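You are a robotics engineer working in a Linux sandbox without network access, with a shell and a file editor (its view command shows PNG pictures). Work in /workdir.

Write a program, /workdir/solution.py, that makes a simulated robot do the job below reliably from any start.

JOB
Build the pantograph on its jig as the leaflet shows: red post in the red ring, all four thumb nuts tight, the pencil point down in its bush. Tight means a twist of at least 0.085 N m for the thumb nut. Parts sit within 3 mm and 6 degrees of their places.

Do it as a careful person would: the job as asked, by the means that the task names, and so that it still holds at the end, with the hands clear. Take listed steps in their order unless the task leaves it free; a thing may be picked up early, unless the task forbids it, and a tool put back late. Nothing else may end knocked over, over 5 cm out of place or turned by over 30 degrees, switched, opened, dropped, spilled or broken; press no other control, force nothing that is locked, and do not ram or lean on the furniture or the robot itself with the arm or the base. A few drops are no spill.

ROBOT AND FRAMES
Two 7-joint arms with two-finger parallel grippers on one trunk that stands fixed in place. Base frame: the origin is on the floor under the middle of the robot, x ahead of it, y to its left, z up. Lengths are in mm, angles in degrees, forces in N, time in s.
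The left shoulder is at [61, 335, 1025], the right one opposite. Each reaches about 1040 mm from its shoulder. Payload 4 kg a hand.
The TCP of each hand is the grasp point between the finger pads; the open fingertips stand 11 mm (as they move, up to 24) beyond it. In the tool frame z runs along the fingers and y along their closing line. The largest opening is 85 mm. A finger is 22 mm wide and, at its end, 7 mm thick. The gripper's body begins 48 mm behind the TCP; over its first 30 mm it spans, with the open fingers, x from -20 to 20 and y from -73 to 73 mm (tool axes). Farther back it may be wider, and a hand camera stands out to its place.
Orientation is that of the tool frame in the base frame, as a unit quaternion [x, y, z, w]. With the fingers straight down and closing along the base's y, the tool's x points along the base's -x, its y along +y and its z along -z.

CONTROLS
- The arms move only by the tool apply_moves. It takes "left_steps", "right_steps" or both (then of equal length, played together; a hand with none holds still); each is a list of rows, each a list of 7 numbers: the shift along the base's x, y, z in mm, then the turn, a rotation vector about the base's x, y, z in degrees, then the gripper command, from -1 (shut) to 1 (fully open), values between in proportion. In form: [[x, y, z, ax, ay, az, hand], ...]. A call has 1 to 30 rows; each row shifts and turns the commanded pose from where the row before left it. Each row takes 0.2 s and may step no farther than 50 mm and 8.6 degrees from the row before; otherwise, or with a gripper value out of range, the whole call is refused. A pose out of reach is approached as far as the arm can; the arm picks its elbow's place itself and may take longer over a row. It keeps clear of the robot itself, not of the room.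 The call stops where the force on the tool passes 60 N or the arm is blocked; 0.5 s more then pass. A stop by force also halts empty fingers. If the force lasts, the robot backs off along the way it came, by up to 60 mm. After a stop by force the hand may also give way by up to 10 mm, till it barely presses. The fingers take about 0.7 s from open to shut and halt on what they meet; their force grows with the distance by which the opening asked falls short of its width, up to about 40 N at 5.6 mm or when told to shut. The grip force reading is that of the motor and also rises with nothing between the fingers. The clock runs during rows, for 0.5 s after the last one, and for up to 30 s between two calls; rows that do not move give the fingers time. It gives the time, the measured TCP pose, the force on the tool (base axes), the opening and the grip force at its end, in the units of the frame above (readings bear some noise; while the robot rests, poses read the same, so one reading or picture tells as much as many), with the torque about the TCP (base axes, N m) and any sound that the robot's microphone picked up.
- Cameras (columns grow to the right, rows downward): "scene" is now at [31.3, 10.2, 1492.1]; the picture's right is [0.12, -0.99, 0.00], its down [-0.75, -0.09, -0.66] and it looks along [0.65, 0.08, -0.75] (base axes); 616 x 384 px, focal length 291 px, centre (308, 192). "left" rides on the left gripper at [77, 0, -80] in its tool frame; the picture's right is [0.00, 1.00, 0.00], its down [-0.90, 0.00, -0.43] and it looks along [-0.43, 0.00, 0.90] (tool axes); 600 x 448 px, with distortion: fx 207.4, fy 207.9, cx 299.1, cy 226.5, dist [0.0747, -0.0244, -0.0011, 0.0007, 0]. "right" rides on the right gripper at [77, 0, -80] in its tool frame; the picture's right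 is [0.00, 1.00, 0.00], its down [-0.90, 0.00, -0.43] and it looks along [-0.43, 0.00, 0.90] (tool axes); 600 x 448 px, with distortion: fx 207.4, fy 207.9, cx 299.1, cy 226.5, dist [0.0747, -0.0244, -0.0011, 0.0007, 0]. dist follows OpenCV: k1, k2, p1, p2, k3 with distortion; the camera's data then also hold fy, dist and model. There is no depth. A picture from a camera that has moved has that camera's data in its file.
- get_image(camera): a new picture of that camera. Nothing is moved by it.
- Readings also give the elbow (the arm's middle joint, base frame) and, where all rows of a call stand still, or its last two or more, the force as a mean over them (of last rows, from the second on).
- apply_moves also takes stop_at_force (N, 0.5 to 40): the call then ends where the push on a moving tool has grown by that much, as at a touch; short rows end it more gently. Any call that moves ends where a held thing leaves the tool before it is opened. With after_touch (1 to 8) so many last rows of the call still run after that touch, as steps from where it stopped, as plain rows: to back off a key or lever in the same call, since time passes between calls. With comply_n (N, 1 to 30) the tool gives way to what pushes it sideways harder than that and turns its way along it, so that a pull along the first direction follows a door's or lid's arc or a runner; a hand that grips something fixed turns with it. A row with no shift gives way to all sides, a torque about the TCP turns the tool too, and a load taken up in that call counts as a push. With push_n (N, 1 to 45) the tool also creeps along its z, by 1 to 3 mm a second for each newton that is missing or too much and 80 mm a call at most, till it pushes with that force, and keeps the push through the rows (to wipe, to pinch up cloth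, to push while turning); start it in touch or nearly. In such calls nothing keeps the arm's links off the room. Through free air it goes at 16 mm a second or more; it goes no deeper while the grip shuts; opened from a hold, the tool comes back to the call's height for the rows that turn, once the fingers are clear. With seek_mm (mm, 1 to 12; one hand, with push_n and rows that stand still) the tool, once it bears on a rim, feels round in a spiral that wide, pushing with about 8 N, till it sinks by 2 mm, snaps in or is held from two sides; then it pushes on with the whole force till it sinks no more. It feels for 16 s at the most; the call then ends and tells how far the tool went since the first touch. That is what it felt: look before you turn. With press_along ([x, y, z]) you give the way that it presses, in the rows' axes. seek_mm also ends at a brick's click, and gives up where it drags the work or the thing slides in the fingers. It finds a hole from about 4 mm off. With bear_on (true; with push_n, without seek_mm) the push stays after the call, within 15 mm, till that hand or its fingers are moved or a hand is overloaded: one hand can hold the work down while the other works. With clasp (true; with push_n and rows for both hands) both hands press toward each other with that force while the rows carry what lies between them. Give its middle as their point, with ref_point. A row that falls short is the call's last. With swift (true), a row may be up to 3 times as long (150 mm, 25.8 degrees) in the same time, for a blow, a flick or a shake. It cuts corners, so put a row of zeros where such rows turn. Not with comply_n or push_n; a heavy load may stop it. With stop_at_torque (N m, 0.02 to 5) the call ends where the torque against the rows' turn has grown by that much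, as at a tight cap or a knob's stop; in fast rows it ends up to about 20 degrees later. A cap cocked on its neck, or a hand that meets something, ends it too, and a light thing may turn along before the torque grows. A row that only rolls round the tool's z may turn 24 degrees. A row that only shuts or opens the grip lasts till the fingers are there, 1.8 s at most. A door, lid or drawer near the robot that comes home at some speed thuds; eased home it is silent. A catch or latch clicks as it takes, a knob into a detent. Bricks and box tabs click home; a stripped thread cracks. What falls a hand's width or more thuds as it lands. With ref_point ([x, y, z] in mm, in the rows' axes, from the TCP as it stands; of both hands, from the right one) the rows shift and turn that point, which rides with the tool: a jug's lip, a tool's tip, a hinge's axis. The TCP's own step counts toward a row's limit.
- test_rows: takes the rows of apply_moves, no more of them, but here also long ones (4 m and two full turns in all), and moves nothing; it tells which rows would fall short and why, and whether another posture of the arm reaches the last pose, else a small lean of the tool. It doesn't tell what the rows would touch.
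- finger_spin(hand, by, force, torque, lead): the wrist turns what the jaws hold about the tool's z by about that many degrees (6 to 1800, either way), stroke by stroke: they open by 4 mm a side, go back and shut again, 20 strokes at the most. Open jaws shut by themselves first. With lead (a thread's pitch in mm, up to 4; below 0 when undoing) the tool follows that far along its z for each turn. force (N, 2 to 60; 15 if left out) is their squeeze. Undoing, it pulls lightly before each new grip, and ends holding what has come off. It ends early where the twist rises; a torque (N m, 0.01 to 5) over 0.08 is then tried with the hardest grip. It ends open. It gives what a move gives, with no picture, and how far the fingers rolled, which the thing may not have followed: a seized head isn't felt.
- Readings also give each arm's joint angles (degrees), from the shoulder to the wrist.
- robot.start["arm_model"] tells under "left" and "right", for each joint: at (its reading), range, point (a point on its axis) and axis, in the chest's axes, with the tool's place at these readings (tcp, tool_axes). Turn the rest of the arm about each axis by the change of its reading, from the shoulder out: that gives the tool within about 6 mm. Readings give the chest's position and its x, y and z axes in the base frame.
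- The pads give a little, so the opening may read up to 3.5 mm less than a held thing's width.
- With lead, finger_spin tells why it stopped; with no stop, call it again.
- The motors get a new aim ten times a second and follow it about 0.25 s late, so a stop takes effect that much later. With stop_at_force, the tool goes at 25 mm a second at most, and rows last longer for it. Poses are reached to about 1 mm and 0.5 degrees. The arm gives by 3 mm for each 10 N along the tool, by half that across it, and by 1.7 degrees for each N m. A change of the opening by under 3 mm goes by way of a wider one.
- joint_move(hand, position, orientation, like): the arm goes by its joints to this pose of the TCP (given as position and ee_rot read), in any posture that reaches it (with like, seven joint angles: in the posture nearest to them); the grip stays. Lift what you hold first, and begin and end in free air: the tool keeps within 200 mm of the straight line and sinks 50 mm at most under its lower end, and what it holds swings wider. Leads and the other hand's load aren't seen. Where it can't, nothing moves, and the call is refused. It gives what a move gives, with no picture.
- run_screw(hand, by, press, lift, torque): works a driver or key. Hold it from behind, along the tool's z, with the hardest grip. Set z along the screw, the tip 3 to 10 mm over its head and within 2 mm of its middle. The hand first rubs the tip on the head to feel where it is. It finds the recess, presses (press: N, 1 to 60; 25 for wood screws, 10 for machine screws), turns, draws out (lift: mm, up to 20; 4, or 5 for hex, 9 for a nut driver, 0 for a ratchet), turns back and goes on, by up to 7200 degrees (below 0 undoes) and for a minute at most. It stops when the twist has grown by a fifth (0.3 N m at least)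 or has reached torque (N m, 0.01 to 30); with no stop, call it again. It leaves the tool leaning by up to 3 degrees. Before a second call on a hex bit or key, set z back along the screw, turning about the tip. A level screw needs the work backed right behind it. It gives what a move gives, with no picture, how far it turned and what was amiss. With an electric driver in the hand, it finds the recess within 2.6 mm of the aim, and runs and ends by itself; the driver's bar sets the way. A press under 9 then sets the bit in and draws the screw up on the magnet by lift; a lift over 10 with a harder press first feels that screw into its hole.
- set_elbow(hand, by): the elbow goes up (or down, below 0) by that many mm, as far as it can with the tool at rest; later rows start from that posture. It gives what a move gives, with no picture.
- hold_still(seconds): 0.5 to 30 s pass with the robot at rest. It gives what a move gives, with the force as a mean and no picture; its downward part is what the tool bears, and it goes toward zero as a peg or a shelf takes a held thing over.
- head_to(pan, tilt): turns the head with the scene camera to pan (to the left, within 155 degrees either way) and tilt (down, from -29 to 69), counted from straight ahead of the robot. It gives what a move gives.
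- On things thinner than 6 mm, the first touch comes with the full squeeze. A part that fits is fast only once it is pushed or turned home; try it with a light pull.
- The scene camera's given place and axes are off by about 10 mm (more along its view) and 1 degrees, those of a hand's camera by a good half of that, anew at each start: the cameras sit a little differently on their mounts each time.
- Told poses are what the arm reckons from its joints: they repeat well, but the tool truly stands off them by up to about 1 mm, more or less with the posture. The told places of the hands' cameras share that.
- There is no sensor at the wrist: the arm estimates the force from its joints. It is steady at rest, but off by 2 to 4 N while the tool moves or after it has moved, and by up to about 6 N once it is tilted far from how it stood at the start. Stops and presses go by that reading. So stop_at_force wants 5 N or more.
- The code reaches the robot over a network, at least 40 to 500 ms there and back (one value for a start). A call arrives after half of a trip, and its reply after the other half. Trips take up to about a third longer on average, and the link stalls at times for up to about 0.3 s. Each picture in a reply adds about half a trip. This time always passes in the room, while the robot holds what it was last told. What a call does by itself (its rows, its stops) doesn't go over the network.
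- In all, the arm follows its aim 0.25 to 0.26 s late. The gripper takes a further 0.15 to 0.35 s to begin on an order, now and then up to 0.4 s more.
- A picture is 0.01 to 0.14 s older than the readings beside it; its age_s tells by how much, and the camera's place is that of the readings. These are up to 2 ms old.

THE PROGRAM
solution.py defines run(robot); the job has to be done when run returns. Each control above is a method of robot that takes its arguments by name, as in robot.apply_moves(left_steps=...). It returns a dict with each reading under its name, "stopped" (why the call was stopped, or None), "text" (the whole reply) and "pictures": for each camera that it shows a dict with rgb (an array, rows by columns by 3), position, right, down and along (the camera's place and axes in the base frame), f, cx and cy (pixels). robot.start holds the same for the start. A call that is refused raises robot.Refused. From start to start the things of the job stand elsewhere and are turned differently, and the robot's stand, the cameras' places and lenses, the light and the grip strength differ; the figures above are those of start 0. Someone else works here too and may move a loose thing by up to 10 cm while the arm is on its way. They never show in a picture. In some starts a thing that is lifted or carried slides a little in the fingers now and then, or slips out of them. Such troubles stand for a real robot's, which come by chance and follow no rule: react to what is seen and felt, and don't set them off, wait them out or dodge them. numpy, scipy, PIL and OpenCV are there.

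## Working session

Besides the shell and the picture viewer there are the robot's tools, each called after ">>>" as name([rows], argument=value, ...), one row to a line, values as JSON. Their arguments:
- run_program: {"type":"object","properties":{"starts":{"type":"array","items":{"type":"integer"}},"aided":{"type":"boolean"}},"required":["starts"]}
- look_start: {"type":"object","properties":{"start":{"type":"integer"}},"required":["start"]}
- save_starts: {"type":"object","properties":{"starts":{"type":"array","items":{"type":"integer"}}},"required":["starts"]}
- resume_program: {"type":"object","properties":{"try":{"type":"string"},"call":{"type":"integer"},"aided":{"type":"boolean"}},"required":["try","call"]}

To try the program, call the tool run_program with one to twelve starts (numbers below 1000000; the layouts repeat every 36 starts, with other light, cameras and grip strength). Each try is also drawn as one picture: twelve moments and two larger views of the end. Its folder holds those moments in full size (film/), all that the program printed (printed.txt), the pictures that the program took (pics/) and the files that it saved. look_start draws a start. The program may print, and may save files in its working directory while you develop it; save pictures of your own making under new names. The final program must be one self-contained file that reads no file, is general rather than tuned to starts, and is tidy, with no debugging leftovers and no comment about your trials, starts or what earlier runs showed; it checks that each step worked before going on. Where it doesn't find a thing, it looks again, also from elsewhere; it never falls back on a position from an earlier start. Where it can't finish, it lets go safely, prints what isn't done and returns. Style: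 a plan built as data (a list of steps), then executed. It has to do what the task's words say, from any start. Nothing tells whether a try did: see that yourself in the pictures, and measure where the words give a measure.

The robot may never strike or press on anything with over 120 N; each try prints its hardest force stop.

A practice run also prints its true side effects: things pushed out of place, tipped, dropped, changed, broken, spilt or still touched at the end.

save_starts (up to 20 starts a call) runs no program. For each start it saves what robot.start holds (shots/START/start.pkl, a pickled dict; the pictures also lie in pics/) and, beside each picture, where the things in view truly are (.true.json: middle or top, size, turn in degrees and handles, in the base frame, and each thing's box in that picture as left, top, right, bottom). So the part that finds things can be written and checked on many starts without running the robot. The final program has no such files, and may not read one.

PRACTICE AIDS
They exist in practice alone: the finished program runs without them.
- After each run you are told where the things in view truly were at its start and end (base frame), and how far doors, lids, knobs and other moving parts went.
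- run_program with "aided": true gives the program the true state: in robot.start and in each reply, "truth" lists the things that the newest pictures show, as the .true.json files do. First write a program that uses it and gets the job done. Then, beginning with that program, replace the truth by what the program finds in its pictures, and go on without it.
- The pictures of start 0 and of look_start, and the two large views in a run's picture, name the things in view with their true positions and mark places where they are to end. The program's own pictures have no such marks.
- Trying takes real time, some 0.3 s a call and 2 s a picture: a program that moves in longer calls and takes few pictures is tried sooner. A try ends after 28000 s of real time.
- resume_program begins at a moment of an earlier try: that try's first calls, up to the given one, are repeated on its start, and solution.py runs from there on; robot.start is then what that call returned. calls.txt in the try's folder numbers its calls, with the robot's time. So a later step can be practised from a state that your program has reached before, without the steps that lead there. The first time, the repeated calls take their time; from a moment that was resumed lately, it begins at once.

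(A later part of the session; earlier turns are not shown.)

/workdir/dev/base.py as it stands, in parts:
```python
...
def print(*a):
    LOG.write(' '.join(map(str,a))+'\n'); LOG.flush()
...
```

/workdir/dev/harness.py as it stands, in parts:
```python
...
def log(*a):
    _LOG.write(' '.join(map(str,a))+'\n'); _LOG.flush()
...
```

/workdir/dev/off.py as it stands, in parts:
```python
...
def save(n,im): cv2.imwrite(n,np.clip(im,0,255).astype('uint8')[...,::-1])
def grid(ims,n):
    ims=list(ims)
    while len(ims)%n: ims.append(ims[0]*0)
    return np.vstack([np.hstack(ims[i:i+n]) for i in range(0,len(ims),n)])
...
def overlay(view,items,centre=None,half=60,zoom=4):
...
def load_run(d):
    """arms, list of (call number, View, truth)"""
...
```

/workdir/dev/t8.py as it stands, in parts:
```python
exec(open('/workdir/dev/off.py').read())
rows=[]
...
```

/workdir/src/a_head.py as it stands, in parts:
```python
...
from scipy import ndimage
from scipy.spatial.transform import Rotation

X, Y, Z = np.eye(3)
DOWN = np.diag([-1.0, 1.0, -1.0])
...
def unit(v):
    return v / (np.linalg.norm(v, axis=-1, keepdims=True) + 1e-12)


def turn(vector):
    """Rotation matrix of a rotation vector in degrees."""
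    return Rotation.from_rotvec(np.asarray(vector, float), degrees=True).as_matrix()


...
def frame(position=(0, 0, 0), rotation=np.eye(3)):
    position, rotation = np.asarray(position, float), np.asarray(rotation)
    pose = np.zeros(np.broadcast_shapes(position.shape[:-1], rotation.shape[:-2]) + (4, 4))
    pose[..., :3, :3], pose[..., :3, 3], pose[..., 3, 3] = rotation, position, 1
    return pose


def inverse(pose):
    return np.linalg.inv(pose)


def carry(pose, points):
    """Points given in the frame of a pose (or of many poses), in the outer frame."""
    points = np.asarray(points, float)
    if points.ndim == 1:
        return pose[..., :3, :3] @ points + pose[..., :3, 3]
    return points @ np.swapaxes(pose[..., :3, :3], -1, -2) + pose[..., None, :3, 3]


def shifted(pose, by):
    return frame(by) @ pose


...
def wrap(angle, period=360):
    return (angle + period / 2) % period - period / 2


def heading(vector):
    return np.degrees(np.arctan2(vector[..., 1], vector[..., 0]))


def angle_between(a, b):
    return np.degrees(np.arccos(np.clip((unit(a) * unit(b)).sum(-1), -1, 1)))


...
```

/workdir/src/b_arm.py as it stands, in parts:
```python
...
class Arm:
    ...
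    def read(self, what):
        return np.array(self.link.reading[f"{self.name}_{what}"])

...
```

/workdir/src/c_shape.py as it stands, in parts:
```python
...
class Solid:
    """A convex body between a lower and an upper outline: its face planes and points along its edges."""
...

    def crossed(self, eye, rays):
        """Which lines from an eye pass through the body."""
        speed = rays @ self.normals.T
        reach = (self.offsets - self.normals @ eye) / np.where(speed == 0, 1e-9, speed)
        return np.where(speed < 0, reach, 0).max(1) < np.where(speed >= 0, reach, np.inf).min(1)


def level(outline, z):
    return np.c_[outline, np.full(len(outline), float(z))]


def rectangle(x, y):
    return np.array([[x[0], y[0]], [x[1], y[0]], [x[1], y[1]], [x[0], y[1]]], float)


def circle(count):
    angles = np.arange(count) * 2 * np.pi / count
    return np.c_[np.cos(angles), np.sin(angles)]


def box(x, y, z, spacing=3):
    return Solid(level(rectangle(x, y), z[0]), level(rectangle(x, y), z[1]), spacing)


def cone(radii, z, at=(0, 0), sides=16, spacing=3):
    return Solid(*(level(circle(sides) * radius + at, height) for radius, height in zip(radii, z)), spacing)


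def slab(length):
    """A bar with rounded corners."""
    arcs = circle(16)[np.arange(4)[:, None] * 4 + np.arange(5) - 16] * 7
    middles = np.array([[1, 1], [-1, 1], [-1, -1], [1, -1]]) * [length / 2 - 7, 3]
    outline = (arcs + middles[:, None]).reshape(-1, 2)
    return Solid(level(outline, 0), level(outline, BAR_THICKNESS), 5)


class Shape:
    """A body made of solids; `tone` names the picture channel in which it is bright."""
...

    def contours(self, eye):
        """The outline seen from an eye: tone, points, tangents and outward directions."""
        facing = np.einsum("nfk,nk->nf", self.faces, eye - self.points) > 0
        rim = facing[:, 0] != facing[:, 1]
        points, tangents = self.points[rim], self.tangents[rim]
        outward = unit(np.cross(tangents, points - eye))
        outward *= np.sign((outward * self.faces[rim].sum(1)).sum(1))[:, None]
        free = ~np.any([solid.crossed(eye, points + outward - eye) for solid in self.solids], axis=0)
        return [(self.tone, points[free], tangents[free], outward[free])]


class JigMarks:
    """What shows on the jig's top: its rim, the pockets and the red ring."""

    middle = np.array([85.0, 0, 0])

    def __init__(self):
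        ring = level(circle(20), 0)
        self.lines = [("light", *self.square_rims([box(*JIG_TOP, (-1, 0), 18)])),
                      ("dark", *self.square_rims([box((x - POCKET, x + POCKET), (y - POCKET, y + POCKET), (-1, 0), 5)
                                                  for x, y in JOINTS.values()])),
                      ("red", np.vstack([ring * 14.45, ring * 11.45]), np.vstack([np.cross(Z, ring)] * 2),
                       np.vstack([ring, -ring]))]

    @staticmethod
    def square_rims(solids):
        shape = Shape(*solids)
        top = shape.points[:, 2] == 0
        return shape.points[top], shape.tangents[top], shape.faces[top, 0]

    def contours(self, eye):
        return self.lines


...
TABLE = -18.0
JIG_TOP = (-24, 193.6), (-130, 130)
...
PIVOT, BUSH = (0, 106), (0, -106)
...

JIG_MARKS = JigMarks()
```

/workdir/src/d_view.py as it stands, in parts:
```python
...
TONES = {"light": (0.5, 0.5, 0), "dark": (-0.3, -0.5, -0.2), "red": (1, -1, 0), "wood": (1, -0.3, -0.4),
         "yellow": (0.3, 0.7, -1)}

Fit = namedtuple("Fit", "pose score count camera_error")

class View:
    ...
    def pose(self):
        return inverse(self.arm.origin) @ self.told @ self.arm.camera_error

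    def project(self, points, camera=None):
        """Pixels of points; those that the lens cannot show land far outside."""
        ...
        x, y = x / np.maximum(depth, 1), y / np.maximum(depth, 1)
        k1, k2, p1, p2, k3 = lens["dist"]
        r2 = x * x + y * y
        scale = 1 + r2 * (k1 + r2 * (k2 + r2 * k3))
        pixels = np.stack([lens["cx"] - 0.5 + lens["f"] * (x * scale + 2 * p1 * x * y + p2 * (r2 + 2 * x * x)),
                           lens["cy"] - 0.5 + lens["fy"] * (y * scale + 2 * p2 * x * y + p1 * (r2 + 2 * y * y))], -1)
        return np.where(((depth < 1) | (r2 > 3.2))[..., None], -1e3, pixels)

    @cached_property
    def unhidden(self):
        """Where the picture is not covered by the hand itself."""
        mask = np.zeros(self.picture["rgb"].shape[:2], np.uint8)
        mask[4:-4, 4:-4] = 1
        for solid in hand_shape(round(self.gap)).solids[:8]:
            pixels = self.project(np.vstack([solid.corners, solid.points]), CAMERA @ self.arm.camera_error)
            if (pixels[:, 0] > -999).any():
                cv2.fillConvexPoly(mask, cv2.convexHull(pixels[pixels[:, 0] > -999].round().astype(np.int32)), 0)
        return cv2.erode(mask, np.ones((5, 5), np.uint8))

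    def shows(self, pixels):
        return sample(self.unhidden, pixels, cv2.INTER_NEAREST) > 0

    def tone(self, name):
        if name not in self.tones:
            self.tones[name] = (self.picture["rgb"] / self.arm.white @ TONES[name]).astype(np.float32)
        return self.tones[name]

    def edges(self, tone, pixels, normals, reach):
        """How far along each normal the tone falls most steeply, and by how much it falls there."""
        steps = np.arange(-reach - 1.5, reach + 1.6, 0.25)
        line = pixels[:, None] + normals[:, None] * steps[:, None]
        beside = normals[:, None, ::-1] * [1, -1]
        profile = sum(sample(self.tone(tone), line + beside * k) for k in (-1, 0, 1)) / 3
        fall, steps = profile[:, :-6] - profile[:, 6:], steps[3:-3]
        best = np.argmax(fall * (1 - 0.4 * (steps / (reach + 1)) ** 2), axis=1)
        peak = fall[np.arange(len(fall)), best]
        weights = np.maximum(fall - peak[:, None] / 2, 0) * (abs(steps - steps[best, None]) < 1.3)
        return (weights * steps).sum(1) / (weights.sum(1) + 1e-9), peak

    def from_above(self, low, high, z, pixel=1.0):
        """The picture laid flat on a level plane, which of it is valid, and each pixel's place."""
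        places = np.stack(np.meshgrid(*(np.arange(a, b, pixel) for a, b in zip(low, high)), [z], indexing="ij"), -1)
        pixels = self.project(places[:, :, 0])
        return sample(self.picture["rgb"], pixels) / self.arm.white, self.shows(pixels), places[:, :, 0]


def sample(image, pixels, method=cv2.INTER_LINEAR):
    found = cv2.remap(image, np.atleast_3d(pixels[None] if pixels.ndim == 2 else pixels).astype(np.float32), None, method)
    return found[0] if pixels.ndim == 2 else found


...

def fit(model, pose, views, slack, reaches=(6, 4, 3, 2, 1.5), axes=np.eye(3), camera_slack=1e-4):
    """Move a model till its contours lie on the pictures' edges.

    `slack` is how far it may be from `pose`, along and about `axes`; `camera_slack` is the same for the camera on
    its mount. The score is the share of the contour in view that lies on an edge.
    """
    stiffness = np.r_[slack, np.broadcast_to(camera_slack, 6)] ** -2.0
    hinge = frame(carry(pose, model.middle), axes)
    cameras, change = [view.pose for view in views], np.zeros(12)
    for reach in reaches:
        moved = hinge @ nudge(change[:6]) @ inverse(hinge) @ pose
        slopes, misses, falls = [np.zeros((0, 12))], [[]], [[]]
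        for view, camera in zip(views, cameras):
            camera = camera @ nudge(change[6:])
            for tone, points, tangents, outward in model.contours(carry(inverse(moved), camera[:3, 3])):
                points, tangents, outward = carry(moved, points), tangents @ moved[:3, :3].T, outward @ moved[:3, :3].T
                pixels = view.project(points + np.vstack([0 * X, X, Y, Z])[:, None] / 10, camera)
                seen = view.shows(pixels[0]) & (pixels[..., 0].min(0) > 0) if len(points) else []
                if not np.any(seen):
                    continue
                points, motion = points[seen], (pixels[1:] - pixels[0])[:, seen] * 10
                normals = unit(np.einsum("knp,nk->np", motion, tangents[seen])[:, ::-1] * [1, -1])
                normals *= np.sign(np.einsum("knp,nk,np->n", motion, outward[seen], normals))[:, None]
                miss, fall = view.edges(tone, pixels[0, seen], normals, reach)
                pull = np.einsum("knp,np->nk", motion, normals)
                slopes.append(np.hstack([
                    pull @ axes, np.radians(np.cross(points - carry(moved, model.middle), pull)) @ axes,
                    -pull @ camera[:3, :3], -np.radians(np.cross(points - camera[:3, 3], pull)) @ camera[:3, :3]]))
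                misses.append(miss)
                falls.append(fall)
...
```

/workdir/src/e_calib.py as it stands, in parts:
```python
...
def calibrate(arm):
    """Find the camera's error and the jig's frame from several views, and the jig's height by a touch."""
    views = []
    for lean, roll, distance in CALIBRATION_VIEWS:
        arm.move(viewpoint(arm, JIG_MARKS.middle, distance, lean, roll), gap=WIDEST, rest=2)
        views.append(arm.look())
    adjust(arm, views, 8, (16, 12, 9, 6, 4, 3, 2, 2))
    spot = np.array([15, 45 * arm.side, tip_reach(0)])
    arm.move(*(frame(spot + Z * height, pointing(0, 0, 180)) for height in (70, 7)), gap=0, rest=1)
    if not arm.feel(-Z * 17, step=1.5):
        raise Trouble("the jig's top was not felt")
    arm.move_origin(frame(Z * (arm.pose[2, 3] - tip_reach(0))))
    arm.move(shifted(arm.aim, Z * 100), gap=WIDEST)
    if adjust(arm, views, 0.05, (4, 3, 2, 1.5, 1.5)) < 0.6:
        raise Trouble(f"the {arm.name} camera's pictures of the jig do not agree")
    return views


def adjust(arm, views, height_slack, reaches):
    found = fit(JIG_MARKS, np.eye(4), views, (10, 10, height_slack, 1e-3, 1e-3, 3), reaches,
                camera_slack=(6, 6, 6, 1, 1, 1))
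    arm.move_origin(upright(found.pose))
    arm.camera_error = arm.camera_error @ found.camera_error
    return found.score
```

View /workdir/m.png

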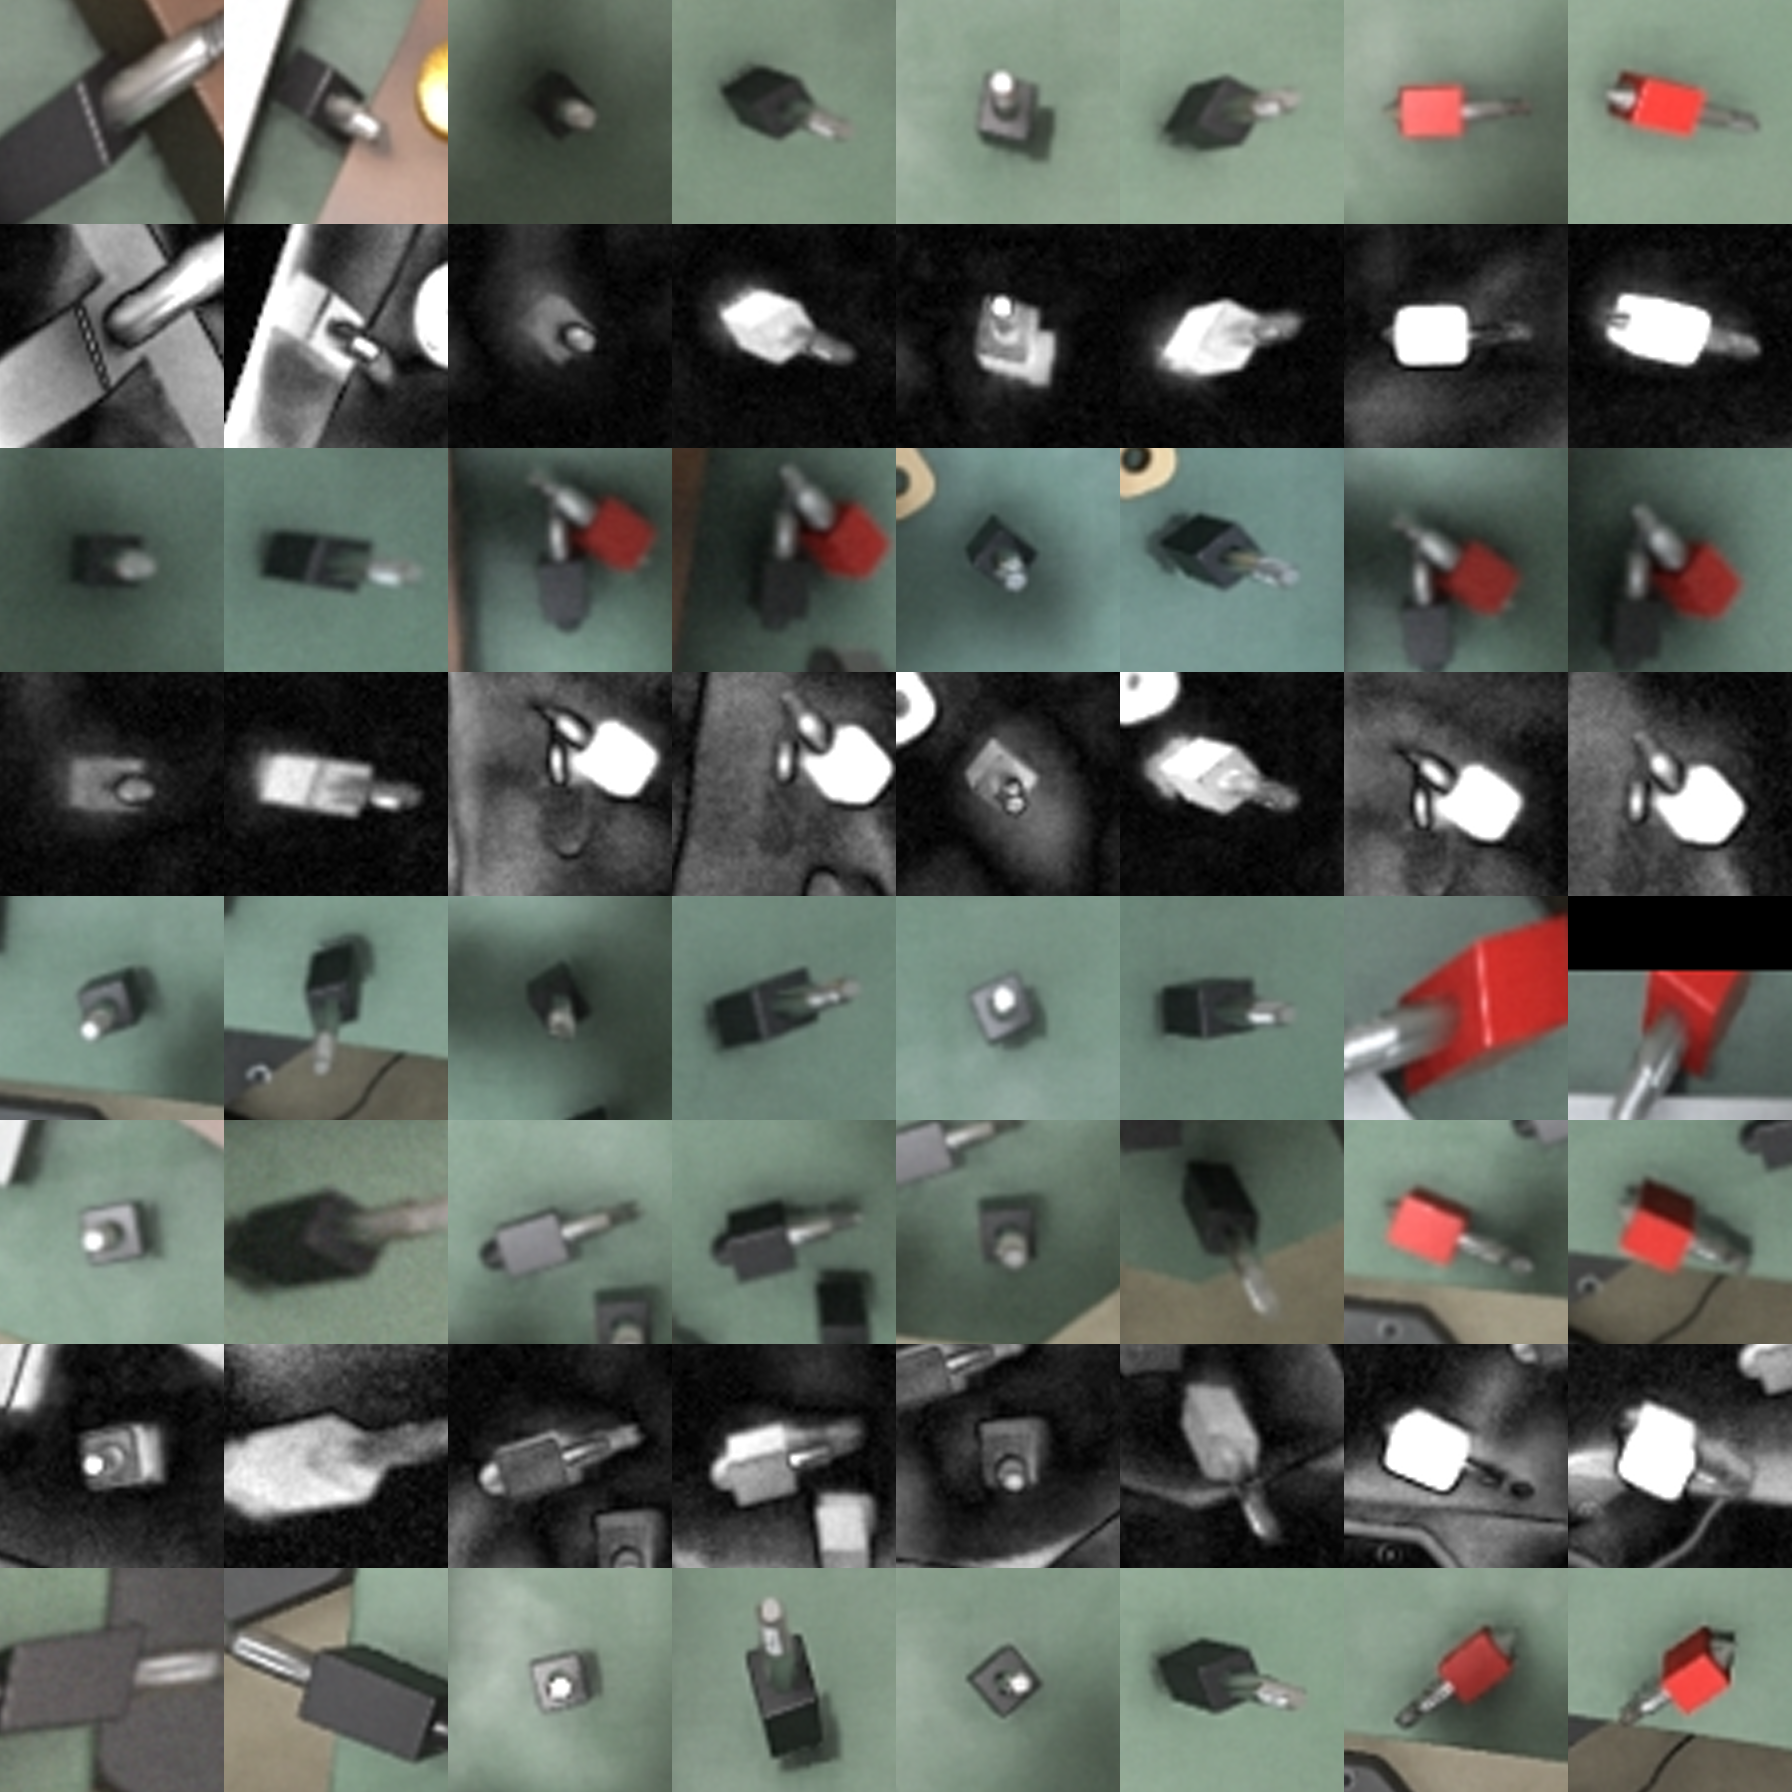

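```bash
cd /workdir && python3 - <<'E'
s=open('src/c_shape.py').read()
s=s.replace('''JIG_MARKS = JigMarks()
''','''JIG_MARKS = JigMarks()
POST_BODY = box((-7, 7), (-7, 7), (5, 23)), cone((3.5, 3.5), (23, 35)), cone((2.75, 2.75), (35, 45.5))
BLACK_POST = Shape(*POST_BODY, cone((3, 5), (0, 5)), tone="ungreen")
RED_POST = Shape(*POST_BODY, cone((0.5, 4), (0, 5)), tone="ungreen")
SHORT_BAR, LONG_BAR = Shape(slab(120), tone="wood"), Shape(slab(220), tone="wood")
BUSH_BAR = Shape(slab(220), cone((7, 7), (6, 20), at=(100, 0)), tone="wood")
NUT = Shape(cone((10.5, 10.5), (2, 10.5), sides=24), cone((10.5, 7), (10.5, 12), sides=24), cone((7, 7), (0, 2)),
            tone="yellow")
PENCIL = Shape(cone((3.9, 3.9), (14, 85), sides=12), cone((0.5, 3.9), (0, 14), sides=12), tone="yellow")
BOARD = Shape(box((-120, 120), (-45, 45), (0, 20), 8), tone="ungreen")
REST = Shape(*(box((x - 5, x + 5), (-88, 88), (0, 14), 6) for x in (-40, 40)),
             *(box((-35, 35), (y - 4, y + 4), (0, 14), 6) for y in (-84, 84)), tone="ungreen")
''')
open('src/c_shape.py','w').write(s)
s=open('src/d_view.py').read()
s=s.replace('''"yellow": (0.3, 0.7, -1)}''','''"yellow": (0.3, 0.7, -1), "ungreen": (0.55, -1.45, 0.55)}''')
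open('src/d_view.py','w').write(s)
s=open('src/e_calib.py').read()
s=s.replace("camera_slack=(6, 6, 6, 1, 1, 1)","camera_slack=(6, 6, 12, 1, 1, 1)")
s=s.replace('''    return views


def adjust''','''    balance(arm, views)
    return views


def balance(arm, views):
    """Take the jig's top for white."""
    flats = [view.from_above(*np.transpose(JIG_TOP), 0, 4) for view in views]
    colours = np.concatenate([colours[valid] for colours, valid, _ in flats])
    colours = colours[(colours.min(1) > 40) & (colours.max(1) < 240)]
    if len(colours) > 100:
        arm.white = arm.white * np.median(colours / colours.mean(1, keepdims=True), axis=0)
        for view in views:
            view.tones.clear()


def adjust''')
open('src/e_calib.py','w').write(s)
E
cat >> dev/off.py <<'E'
def true_pose(t,origin):
    n=t['name']; c=np.array(t['centre'],float); y=t['yaw']; tilt=t['tilt']
    if 'post' in n: S=RED_POST if 'red' in n else BLACK_POST; R=turn(Z*y)@turn(-X*tilt)
    elif 'bar rest' in n: S=REST; R=turn(Z*(y+90))
    elif 'bar' in n: S=BUSH_BAR if 'bush' in n else LONG_BAR if 'long' in n else SHORT_BAR; R=turn(Z*y)
    elif 'nut' in n: S=NUT; R=turn(Z*y)@turn(-X*tilt)
    elif 'pencil' in n: S=PENCIL; R=turn(Z*y)@turn(-X*tilt*(tilt>10))
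    elif 'board' in n: S=BOARD; R=turn(Z*(y+90)); c[2]=745
    else: return None,None
    return S,inverse(origin)@frame(c-R@S.middle,R)
def survey_run(s):
    A,V=load_run(f'runs/014_start{s}'); V=V[1:]
    for h in A: balance(A[h],[v for v in V if v.arm is A[h]][:6])
    T={(t['name'],tuple(t['centre'])):t for v in V for t in v.truth}
    return A,V,list(T.values())
STARTS=(3,6,9,15,19,20,24,28)
E
cat > dev/t9.py <<'E'
exec(open('/workdir/dev/off.py').read())
pts={BLACK_POST:[[0,0,14]],RED_POST:[[0,0,14]],LONG_BAR:[[x,0,6] for x in(-70,-30,30,70)],NUT:[[6,0,11],[-6,0,11],[0,6,11],[0,-6,11],[9,0,6],[-9,0,6]],PENCIL:[[0,0,z] for z in(40,55,70,80)],BOARD:[[x,0,20] for x in(-100,-50,0,50)],REST:[[40,0,14],[-40,0,14]],BUSH_BAR:[[105,0,20],[95,0,20],[100,5,20],[100,-5,20]]}
col={BLACK_POST:(0,0,0),RED_POST:(255,0,0),LONG_BAR:(255,150,0),NUT:(200,200,0),PENCIL:(255,0,255),BOARD:(120,60,20),REST:(0,0,255),BUSH_BAR:(0,200,255),'table':(0,170,0),'jig':(150,150,150)}
im=np.full((800,1700,3),255,'uint8')
def dot(c,k):
    a,b=np.log((c[0]+10)/(c[1]+10)),np.log((c[2]+10)/(c[1]+10))
    cv2.circle(im,(int(250+a*400),int(150-b*330)),2,col[k],-1); cv2.circle(im,(int(1100+a*400),int(790-c.mean()*3)),2,col[k],-1)
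for g in np.arange(-2,2,.2):
    for x0 in (250,1100): cv2.line(im,(int(x0+g*400),0),(int(x0+g*400),800),(225,225,225)) if -.61<g<1.3 else 0; cv2.putText(im,'%.1f'%g,(int(x0+g*400),12),0,.4,(0,0,0)) if -.61<g<1.3 else 0
    cv2.line(im,(0,int(150-g*330)),(800,int(150-g*330)),(225,225,225)); cv2.putText(im,'%.1f'%g,(0,int(150-g*330)),0,.4,(0,0,0))
ov=[]
for s in STARTS:
    A,V,T=survey_run(s); print(s,A['left'].white,A['right'].white)
    for v in V:
        rgb=v.picture['rgb']
        def take(P,k):
            px=v.project(np.array(P,float)); ok=v.shows(px)&(np.linalg.norm(np.array(P)-v.pose[:3,3],axis=1)<360)
            for c in sample(rgb,px)[ok]: dot(c/v.arm.white,k)
        take([[-45,-100,-18],[-45,30,-18],[150,150,-18],[120,-330,-18],[210,0,-18]],'table'); take([[80,0,0],[150,-90,0],[10,50,0]],'jig')
        for t in T:
            S,P=true_pose(t,v.arm.origin)
            if S in pts: take(carry(P,pts[S]),S)
    if s in (28,):
        for k,c,h in ((8,(90,280,0),130),(16,(90,-200,0),130),(19,(90,-200,0),130)):
            ov.append(overlay(V[k],[true_pose(t,V[k].arm.origin) for t in T if true_pose(t,np.eye(4))[0]],c,95,3))
save('m.png',np.vstack([im,np.hstack(ov)[:,:1700]]))
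E
python3 dev/t9.py
```

```text
3 [1.   1.   1.01] [1.03 1.   0.98]
6 [0.94 1.   1.06] [0.97 1.   1.02]
9 [0.99 1.01 1.  ] [0.98 1.   1.02]
15 [1.   1.01 0.99] [1.   1.01 0.99]
19 [1.03 1.   0.97] [1. 1. 1.]
20 [1.01 1.02 0.97] [0.98 1.02 1.  ]
24 [1.06 1.01 0.93] [1.06 1.01 0.93]
28 [1.04 1.   0.96] [1.01 1.   0.98]
```

View /workdir/m.png

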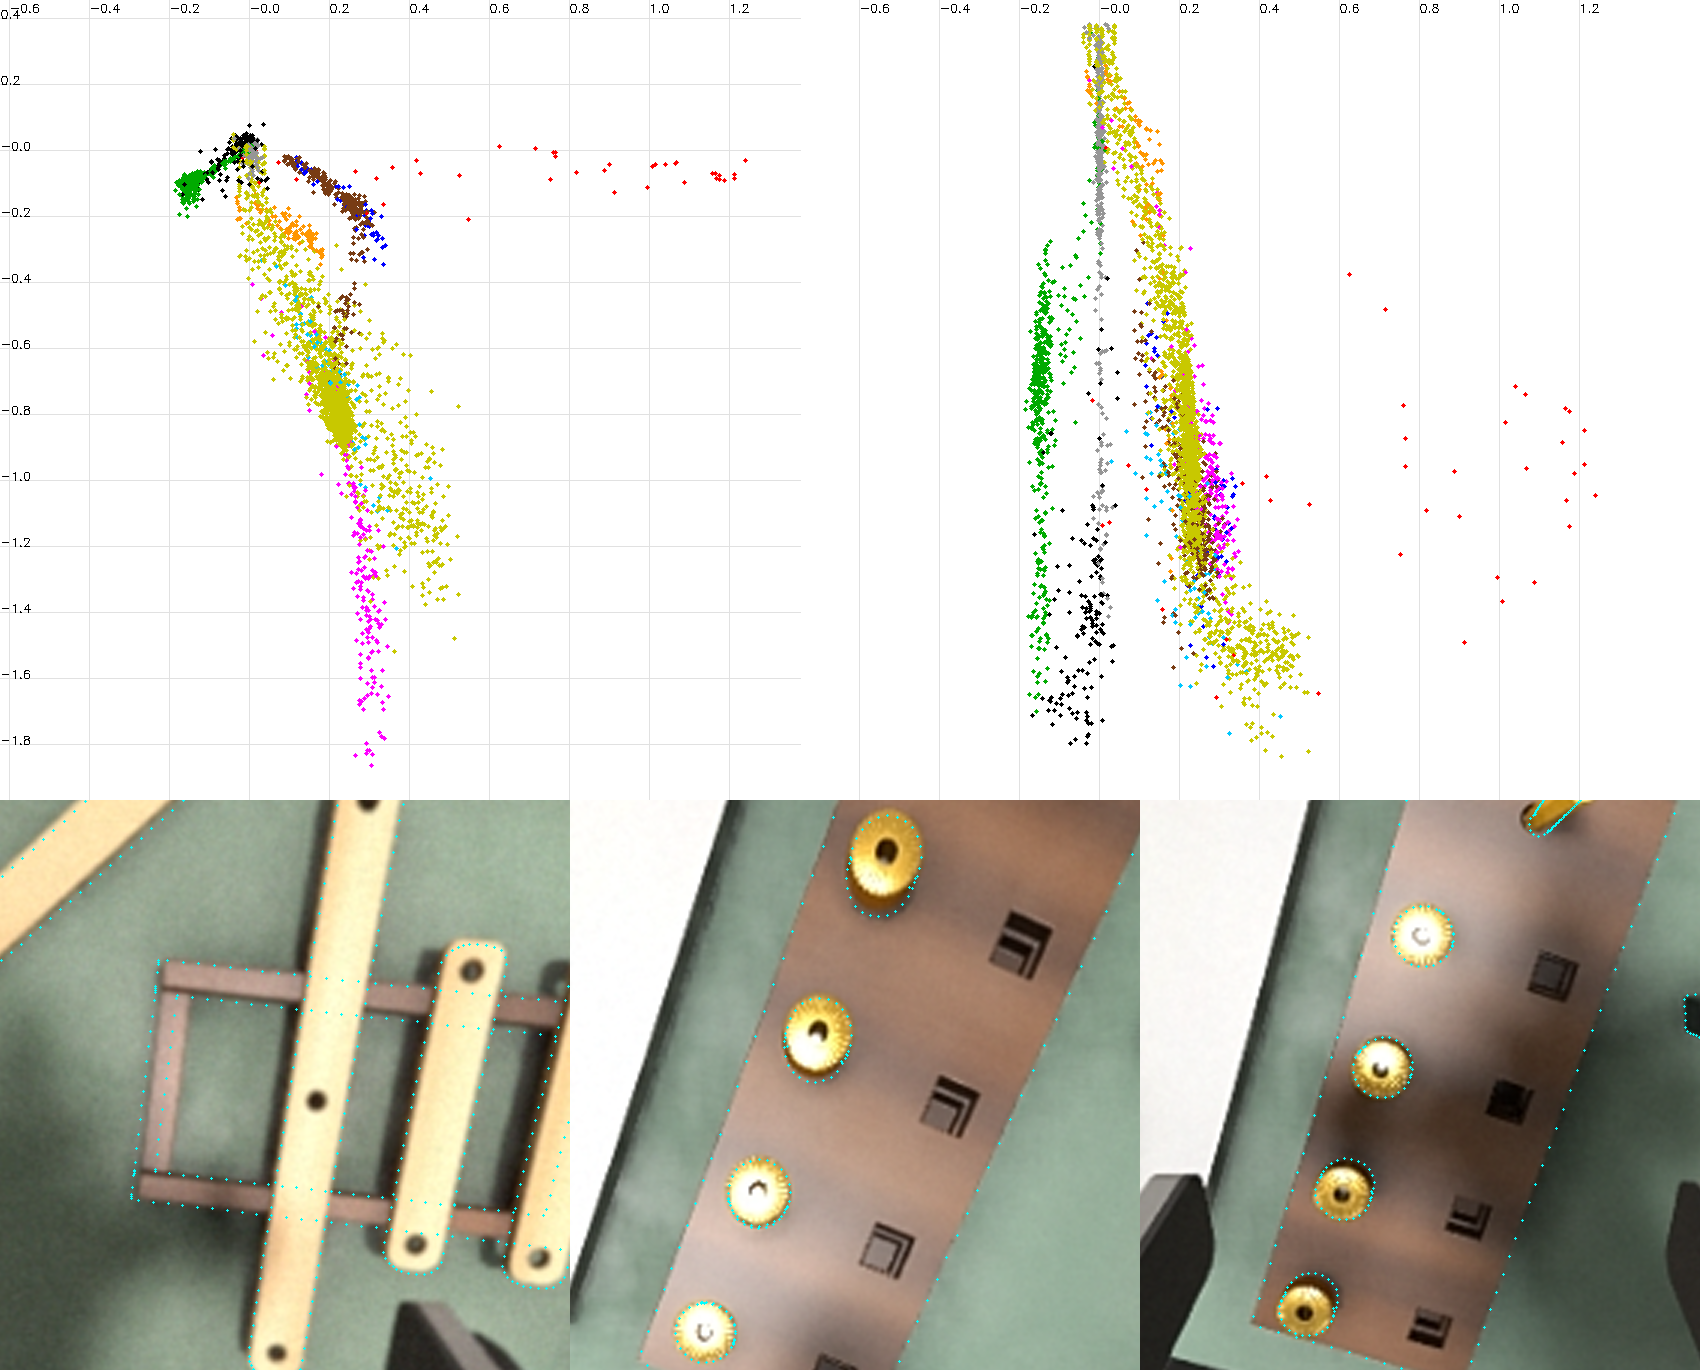

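```bash
cd /workdir && python3 - <<'E'
s=open('src/c_shape.py').read()
s=s.replace('''    def crossed(self, eye, rays):
        """Which lines from an eye pass through the body."""
        speed = rays @ self.normals.T
        reach = (self.offsets - self.normals @ eye) / np.where(speed == 0, 1e-9, speed)
        return np.where(speed < 0, reach, 0).max(1) < np.where(speed >= 0, reach, np.inf).min(1)
''','''    def crossed(self, eye, rays, within=np.inf):
        """Which rays from an eye pass through the body, within so many times their length."""
        speed = rays @ self.normals.T
        reach = (self.offsets - self.normals @ eye) / np.where(speed == 0, 1e-9, speed)
        return np.where(speed < 0, reach, 0).max(1) < np.where(speed >= 0, reach, within).min(1)
''')
s=s.replace('''    def contours(self, eye):
        """The outline seen''','''    def crossed(self, eye, points, within=np.inf):
        return np.any([solid.crossed(eye, points - eye, within) for solid in self.solids], axis=0)

    @cached_property
    def probes(self):
        """Points scattered inside the body, and points scattered closely round it."""
        points = qmc.Halton(3, scramble=False).random(6000) * (np.ptp(self.corners, axis=0) + 16)
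        points += self.corners.min(0) - 8
        distance = self.distance(points)
        return points[distance < -1.2][:60], points[(distance > 3.5) & (distance < 8)][:300]

    def contours(self, eye):
        """The outline seen''')
s=s.replace("free = ~np.any([solid.crossed(eye, points + outward - eye) for solid in self.solids], axis=0)","free = ~self.crossed(eye, points + outward)")
s=s.replace('''class JigMarks:''','''class Thing:
    """A shape at a pose."""

    def __init__(self, shape, pose=np.eye(4)):
        self.shape, self.pose = shape, pose

    @property
    def middle(self):
        return carry(self.pose, self.shape.middle)

    def distance(self, points):
        return self.shape.distance(carry(inverse(self.pose), points))

    def hides(self, eye, points):
        """Which points it screens from an eye."""
        rays = unit(points - eye)
        hidden = np.linalg.norm(np.cross(rays, self.middle - eye), axis=1) < self.shape.radius
        if hidden.any():
            back = inverse(self.pose)
            hidden[hidden] = self.shape.crossed(carry(back, eye), carry(back, (points - 3 * rays)[hidden]), 1)
        return hidden


class JigMarks:''')
s=s.replace('''REST = Shape(*(box((x - 5, x + 5), (-88, 88), (0, 14), 6) for x in (-40, 40)),
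             *(box((-35, 35), (y - 4, y + 4), (0, 14), 6) for y in (-84, 84)), tone="ungreen")
''','''REST = Shape(*(box((x - 5, x + 5), (-88, 88), (0, 14), 6) for x in (-40, 40)),
             *(box((-35, 35), (y - 5, y + 5), (0, 8), 6) for y in (-83, 83)), tone="ungreen")

JIG = Thing(Shape(box(*JIG_TOP, (TABLE, 0), 6)))
JIG_FITTINGS = [Thing(Shape(cone((11, 11), (0, 3)), cone((8, 8), (3, 10)), cone((3.5, 3.5), (10, 23.5))),
                      frame([*PIVOT, 0])),
                Thing(Shape(cone((7, 7), (0, 16))), frame([29, -87, 0]))]
TABLE_TOP = np.array([[-67, -365], [79, -509], [621, 33], [79, 574], [-67, 432]])
SURROUNDINGS = [
    Thing(Shape(Solid(level(TABLE_TOP, TABLE - 30), level(TABLE_TOP, TABLE), 1e3))),
    Thing(Shape(Solid(level(rectangle((220, 420), (-177, 247)), TABLE),
                      level(rectangle((400, 420), (-177, 247)), 250), 10))),
    *(Thing(Shape(box((0, 100), (-2e3, 2e3), (-700, 2e3), 1e4)), frame([621, 33, 0], turn(Z * yaw)))
      for yaw in (45, -45))]
''')
open('src/c_shape.py','w').write(s)
h=open('src/a_head.py').read()
h=h.replace("from scipy.spatial.transform import Rotation\n","from scipy.spatial.transform import Rotation\nfrom scipy.stats import qmc\n")
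open('src/a_head.py','w').write(h)

s=open('src/d_view.py').read()
s=s[:s.index('TONES =')]+'''TONES = {"light": (0.5, 0.5, 0), "dark": (-0.3, -0.5, -0.2), "red": (1, -1, 0), "wood": (1, -0.2, -0.7),
         "yellow": (0.3, 0.75, -0.9), "ungreen": (0.55, -1.45, 0.55)}
COLOURS = ["post", "red", "yellow", "wood", "brown"]

'''+s[s.index('Fit = namedtuple'):]
s=s.replace('''    def edges(self''','''    @cached_property
    def colours(self):
        """How much each pixel looks like each of COLOURS, from 0 to 1."""
        def shades(rgb):
            red, green, blue = np.moveaxis(np.log(rgb / self.arm.white + 10), -1, 0)
            return red - green, green - blue, green

        rgb = self.picture["rgb"]
        redder, yellower, light = shades(cv2.GaussianBlur(rgb.astype(np.float32), (0, 0), 0.8))
        redder_round, _, light_round = shades(cv2.medianBlur(np.ascontiguousarray(rgb), 51))
        grey = ramp(abs(redder), 0.11, 0.05) * ramp(abs(yellower), 0.16, 0.08)
        stands_out = np.maximum(ramp(redder_round, -0.04, -0.09), ramp(light_round - light, 0.2, 0.5))
        red = ramp(redder - yellower / 2, 0.25, 0.4)
        yellow = ramp(yellower, 0.36, 0.5)
        wood = ramp(yellower - redder, 0.02, 0.08) * ramp(redder, -0.09, -0.05) * ramp(yellower, 0.05, 0.12)
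        brown = ramp(redder, 0.04, 0.09) * (1 - wood * (1 - yellow))
        return np.dstack([np.maximum(grey * stands_out, red), red, yellow, wood * (1 - yellow), brown]).astype("f4")

    def colours_at(self, points):
        """Colours where points show, and the weight that this view has for them."""
        pixels = self.project(points)
        weight = self.shows(pixels) * ramp(np.linalg.norm(points - self.pose[:3, 3], axis=-1), 480, 250)
        return np.dstack([sample(channel, np.atleast_3d(pixels[None] if pixels.ndim == 2 else pixels))
                          for channel in np.moveaxis(self.colours, -1, 0)]).reshape(*weight.shape, -1), weight

    def edges(self''')
s=s.replace('''def sample(image''','''def ramp(value, none, full):
    return np.clip((value - none) / (full - none), 0, 1)


def sample(image''')
s=s.replace('''    found = cv2.remap(image, np.atleast_3d(pixels[None] if pixels.ndim == 2 else pixels).astype(np.float32), None, method)
    return found[0] if pixels.ndim == 2 else found
''','''    """The image's values at a list or a grid of pixels."""
    found = cv2.remap(image, pixels.reshape(-1, *pixels.shape[-2:]).astype(np.float32), None, method)
    return found.reshape(pixels.shape[:-1] + image.shape[2:])
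''')
s=s.replace('''        return np.dstack([sample(channel, np.atleast_3d(pixels[None] if pixels.ndim == 2 else pixels))
                          for channel in np.moveaxis(self.colours, -1, 0)]).reshape(*weight.shape, -1), weight
''','''        return sample(self.colours, pixels), weight
''')
s=s.replace("axes=np.eye(3), camera_slack=1e-4):","screens=(), axes=np.eye(3), camera_slack=1e-4):")
s=s.replace('''                seen = view.shows(pixels[0]) & (pixels[..., 0].min(0) > 0) if len(points) else []
                if not np.any(seen):
''','''                seen = view.shows(pixels[0]) & (pixels[..., 0].min(0) > 0) if len(points) else []
                for screen in screens if np.any(seen) else ():
                    seen &= ~screen.hides(camera[:3, 3], points)
                if not np.any(seen):
''')
open('src/d_view.py','w').write(s)
E
cat > src/f_find.py <<'E'
# ---------------------------------------------------------------- finding the parts

Search = namedtuple("Search", "shape colour stances slack most")
ON_FLAT = (6, 6, 3, 1.5, 1.5, 8)
ANY_WAY = (5, 5, 4, 12, 12, 20)


def stances(tilts, period, step, supports):
    """Ways in which a thing may rest: its orientation and the height of what bears it."""
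    return [(turn(Z * yaw) @ turn(-X * tilt), support)
            for tilt in tilts for yaw in range(0, period, step) for support in supports]


FLOORS = (TABLE, 0, 18)
SEARCHES = [
    Search(BOARD, "brown", stances([0], 180, 4, [TABLE]), (8, 8, 0.3, 0.1, 0.1, 5), 1),
    Search(REST, "brown", stances([0], 180, 5, [TABLE]), (8, 8, 0.3, 0.1, 0.1, 5), 1),
    Search(LONG_BAR, "wood", stances([0], 180, 3, (TABLE, -4, 12)), (8, 8, 6, 4, 4, 5), 2),
    Search(SHORT_BAR, "wood", stances([0], 180, 5, (TABLE, -4, 12)), (8, 8, 6, 4, 4, 5), 2),
    Search(PENCIL, "yellow", stances([0], 1, 1, (TABLE + 5, 0)) + stances([90], 360, 6, FLOORS), (5, 5, 5, 5, 5, 5), 1),
    Search(NUT, "yellow", stances([0, 180], 1, 1, FLOORS) + stances([90], 360, 30, FLOORS), (5, 5, 3, 8, 8, 8), 4),
    Search(BLACK_POST, "post", stances([0], 90, 30, FLOORS) + stances([50, 90], 360, 20, FLOORS), ANY_WAY, 4),
]


def mean_colours(views, points):
    """What the views together show at points, and their summed weight."""
    total, weights = 0, 1e-6
    for view in views:
        colours, weight = view.colours_at(points)
        total, weights = total + colours * weight[..., None], weights + weight
    return total / weights[..., None], weights


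class Votes:
    """The colours that several views show at the points of a grid, layer by layer."""

    PITCH, RISE = 2.5, 4

    def __init__(self, views, low, high):
        self.views, self.low, self.layers = views, np.array(low, float), {}
        self.grid = np.stack(np.meshgrid(*(np.arange(a, b, self.PITCH) for a, b in zip(low, high)), indexing="ij"), -1)

    def layer(self, z):
        number = round(z / self.RISE)
        if number not in self.layers:
            points = np.dstack([self.grid, np.full(self.grid.shape[:2], number * self.RISE)])
            self.layers[number] = mean_colours(self.views, points)[0].astype(np.float32)
        return self.layers[number]

    def mean_over(self, cells, offsets, channel):
        """The mean of a colour over a pattern of points, for the pattern set at each cell."""
        steps = np.round(offsets[:, :2] / self.PITCH).astype(int)
        total = 0
        for (dx, dy), z in zip(steps, offsets[:, 2]):
            rows, columns = (cells[:, 0] + dx).clip(0, len(self.grid) - 1), cells[:, 1] + dy
            total = total + self.layer(z)[rows, columns.clip(0, self.grid.shape[1] - 1), channel]
        return total / len(offsets)

    def guesses(self, search):
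        """Poses at which the thing's colour fills its shape and ends at its outline, the likeliest first."""
        channel, shape, found = COLOURS.index(search.colour), search.shape, []
        inside, around = shape.probes
        anchor = inside[np.argmin(shape.distance(inside) + np.linalg.norm(inside - shape.middle, axis=1) / 20)]
        for rotation, support in search.stances:
            heights = shape.corners @ rotation[2]
            pose = frame(Z * (support - heights.min()) - rotation @ anchor * [1, 1, 0], rotation)
            cells = np.argwhere(self.layer(carry(pose, anchor)[2])[..., channel] > 0.35)
            filled = self.mean_over(cells, carry(pose, inside), channel)
            cells, filled = cells[filled > 0.35], filled[filled > 0.35]
            if len(cells):
                beside = ~shape.crossed(shape.middle + 1e4 * rotation[2], around)
                beside &= (around @ rotation[2] > heights.min()) & (around @ rotation[2] < heights.max() + 3)
                scores = filled - self.mean_over(cells, carry(pose, around[beside][:60]), channel)
                for _ in range(3 * search.most):
                    best = np.argmax(scores)
                    if scores[best] > 0.22:
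                        found.append((scores[best], shifted(pose, [*self.grid[tuple(cells[best])], 0])))
                    scores[np.linalg.norm(cells - cells[best], axis=1) < 6] = 0
        return [pose for _, pose in sorted(found, key=lambda guess: -guess[0])]


def nearest_views(views, point, count):
    usable = [view for view in views if view.shows(view.project(point[None]))[0]]
    return sorted(usable, key=lambda view: np.linalg.norm(view.pose[:3, 3] - point))[:count]


def overlap(thing, other):
    """Whether two things would share much of their room."""
    return any((b.distance(carry(a.pose, a.shape.probes[0])) < 0).mean() > 0.15 for a, b in ((thing, other), (other, thing)))


def on_table(point):
    return SURROUNDINGS[0].distance(np.array([[*point[:2], TABLE - 10]]))[0] < 5 and SURROUNDINGS[1].distance(point[None])[0] > 0


def find(search, votes, known):
    """The things of one kind that the views show, other than the known ones."""
    tried, fits = [], []
    for pose in votes.guesses(search):
        guess = Thing(search.shape, pose)
        crowd = sum(np.linalg.norm(guess.middle - middle) < 22 for middle in tried)
        if crowd < 7 and len(tried) < 16 * search.most and on_table(guess.middle) \
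                and not any(overlap(guess, other) for other in known):
            tried.append(guess.middle)
            views = nearest_views(votes.views, guess.middle, 4)
            fits.append(fit(search.shape, pose, views, search.slack, (7, 5, 4, 3, 2, 1.5), known))
    things = []
    for found in sorted(fits, key=lambda found: -found.score):
        thing = Thing(search.shape, found.pose)
        thing.score = found.score
        if found.score > 0.25 and not any(overlap(thing, other) for other in known + things):
            things.append(thing)
    return [identify(thing, votes.views) for thing in things[:search.most + 2]]


def identify(thing, views):
    """Tell the red post from the black ones, and the bar with the bush from the plain one."""
    def share(colour, points):
        return mean_colours(views, carry(thing.pose, points))[0][:, COLOURS.index(colour)].mean()

    if thing.shape is BLACK_POST and share("red", level(circle(6) * 3, 14)) > 0.3:
        thing.shape = RED_POST
    if thing.shape is LONG_BAR:
        ends = [share("yellow", level(circle(8) * 5.5 + [100 * end, 0], 15)) for end in (1, -1)]
        if max(ends) > 0.3:
            thing.shape, thing.pose = BUSH_BAR, thing.pose @ frame(rotation=turn(Z * 180 * np.argmax(ends)))
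    return thing


E
cat >> dev/off.py <<'E'
NAMES={v:k for k,v in list(globals().items()) if isinstance(v,Shape)}
def compare(th,T,origin):
    best=None
    for t in T:
        S,P=true_pose(t,origin)
        if S is None: continue
        d=th.middle-carry(P,S.middle)
        if best is None or np.linalg.norm(d)<np.linalg.norm(best[0]): best=(d,S,P,t)
    d,S,P,t=best
    ax=angle_between(th.pose[:3,2],P[:3,2]); per=90 if S in(BLACK_POST,RED_POST) else 360 if S is BUSH_BAR else 180
    yaw=wrap(heading((P[:3,:3].T@th.pose[:3,:3])[:,0]),per) if S not in(NUT,PENCIL) else 0
    return d,ax,yaw,S,t
E
cat > dev/t10.py <<'E'
exec(open('/workdir/dev/off.py').read())
for s in (map(int,sys.argv[1:]) if sys.argv[1:] else STARTS):
    A,V,T=survey_run(s); V=[v for v in V]
    t0=time.time(); votes=Votes(V,(-100,-520),(330,580)); known=[JIG,*JIG_FITTINGS]; print('start',s)
    for se in SEARCHES:
        th=find(se,votes,known); line=f'  {time.time()-t0:4.1f}s '
        for k,t in enumerate(th):
            d,ax,yaw,S,tt=compare(t,T,A['left' if t.middle[1]>0 else 'right'].origin)
            if S is t.shape and np.linalg.norm(d)<8:
                line+=f' [{NAMES[t.shape][:5]} {t.score:.2f} '+('' if np.abs(d).max()<1.3 and ax<4 and abs(yaw)<4 else f'd{d.round(1)} ax{ax:.0f} y{yaw:.0f}')+']'; known.append(t)
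            else: line+=f' <GHOST {NAMES[t.shape]} {t.score:.2f} {t.middle.round()}>'
        print(line)
E
python3 dev/t10.py 3 6 28
```

```text
start 3
   2.5s  [BOARD 0.51 ]
   2.8s 
   5.8s  [BUSH_ 0.86 d[-2.5  2.5  3.3] ax16 y1] [LONG_ 0.86 ]
   8.3s  [SHORT 0.75 ] [SHORT 0.65 ]
  11.8s  [PENCI 0.81 d[ 0.9 -0.1  2.5] ax3 y0] <GHOST PENCIL 0.31 [ 203. -238.   11.]> <GHOST PENCIL 0.30 [ 198. -232.   26.]>
  13.7s  [NUT 0.80 ] [NUT 0.76 d[1.1 0.6 1.8] ax5 y0] [NUT 0.75 ] [NUT 0.72 ] <GHOST NUT 0.25 [ 192. -225.   11.]>
  16.4s  [RED_P 0.53 d[ 0.9 -0.9 -1.6] ax3 y-0] <GHOST RED_POST 0.41 [  12. -347.    7.]> [BLACK 0.39 d[1.6 0.5 1.8] ax1 y5] <GHOST BLACK_POST 0.35 [  80. -140.   -1.]> <GHOST BLACK_POST 0.25 [  84. -301.    1.]>
start 6
   2.9s  [BOARD 0.41 ]
   3.3s 
   6.8s  [BUSH_ 0.89 ] [LONG_ 0.88 d[1.3 1.1 3.5] ax17 y1]
   9.2s  [SHORT 0.76 d[1.3 1.1 0.8] ax1 y1] [SHORT 0.71 d[1.7 1.1 0.8] ax1 y1] <GHOST SHORT_BAR 0.32 [-56. 384.  16.]>
  12.8s  [PENCI 0.78 d[-0.3 -0.   1.4] ax3 y0] <GHOST PENCIL 0.33 [ 209. -231.   10.]>
  14.8s  [NUT 0.79 ] [NUT 0.77 ] [NUT 0.76 ] [NUT 0.76 ] <GHOST NUT 0.32 [-16. 330.  26.]>
  17.2s  <GHOST RED_POST 0.41 [  97. -296.    0.]>
start 28
   2.6s  [BOARD 0.57 ]
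   3.0s 
   6.1s  [BUSH_ 0.89 d[1.1 2.4 2.3] ax15 y1] [LONG_ 0.80 ]
   8.1s  [SHORT 0.65 ] [SHORT 0.56 ]
  11.6s  [PENCI 0.76 ] <GHOST PENCIL 0.36 [ 216. -230.   13.]>
  13.5s  [NUT 0.81 d[0.4 0.8 1.3] ax2 y0] [NUT 0.79 d[0.6 0.7 1.4] ax1 y0] [NUT 0.77 ] [NUT 0.75 d[0.4 0.7 1.6] ax4 y0] <GHOST NUT 0.63 [  -5. -182.   18.]> <GHOST NUT 0.34 [ 60. 461.   9.]>
  16.1s  [BLACK 0.59 d[-0.4  0.7  1.9] ax0 y-2] [BLACK 0.51 d[-0.2 -0.   1.7] ax2 y-2] [RED_P 0.45 ] [BLACK 0.45 d[-0.6 -0.3 -0.2] ax96 y4]
```

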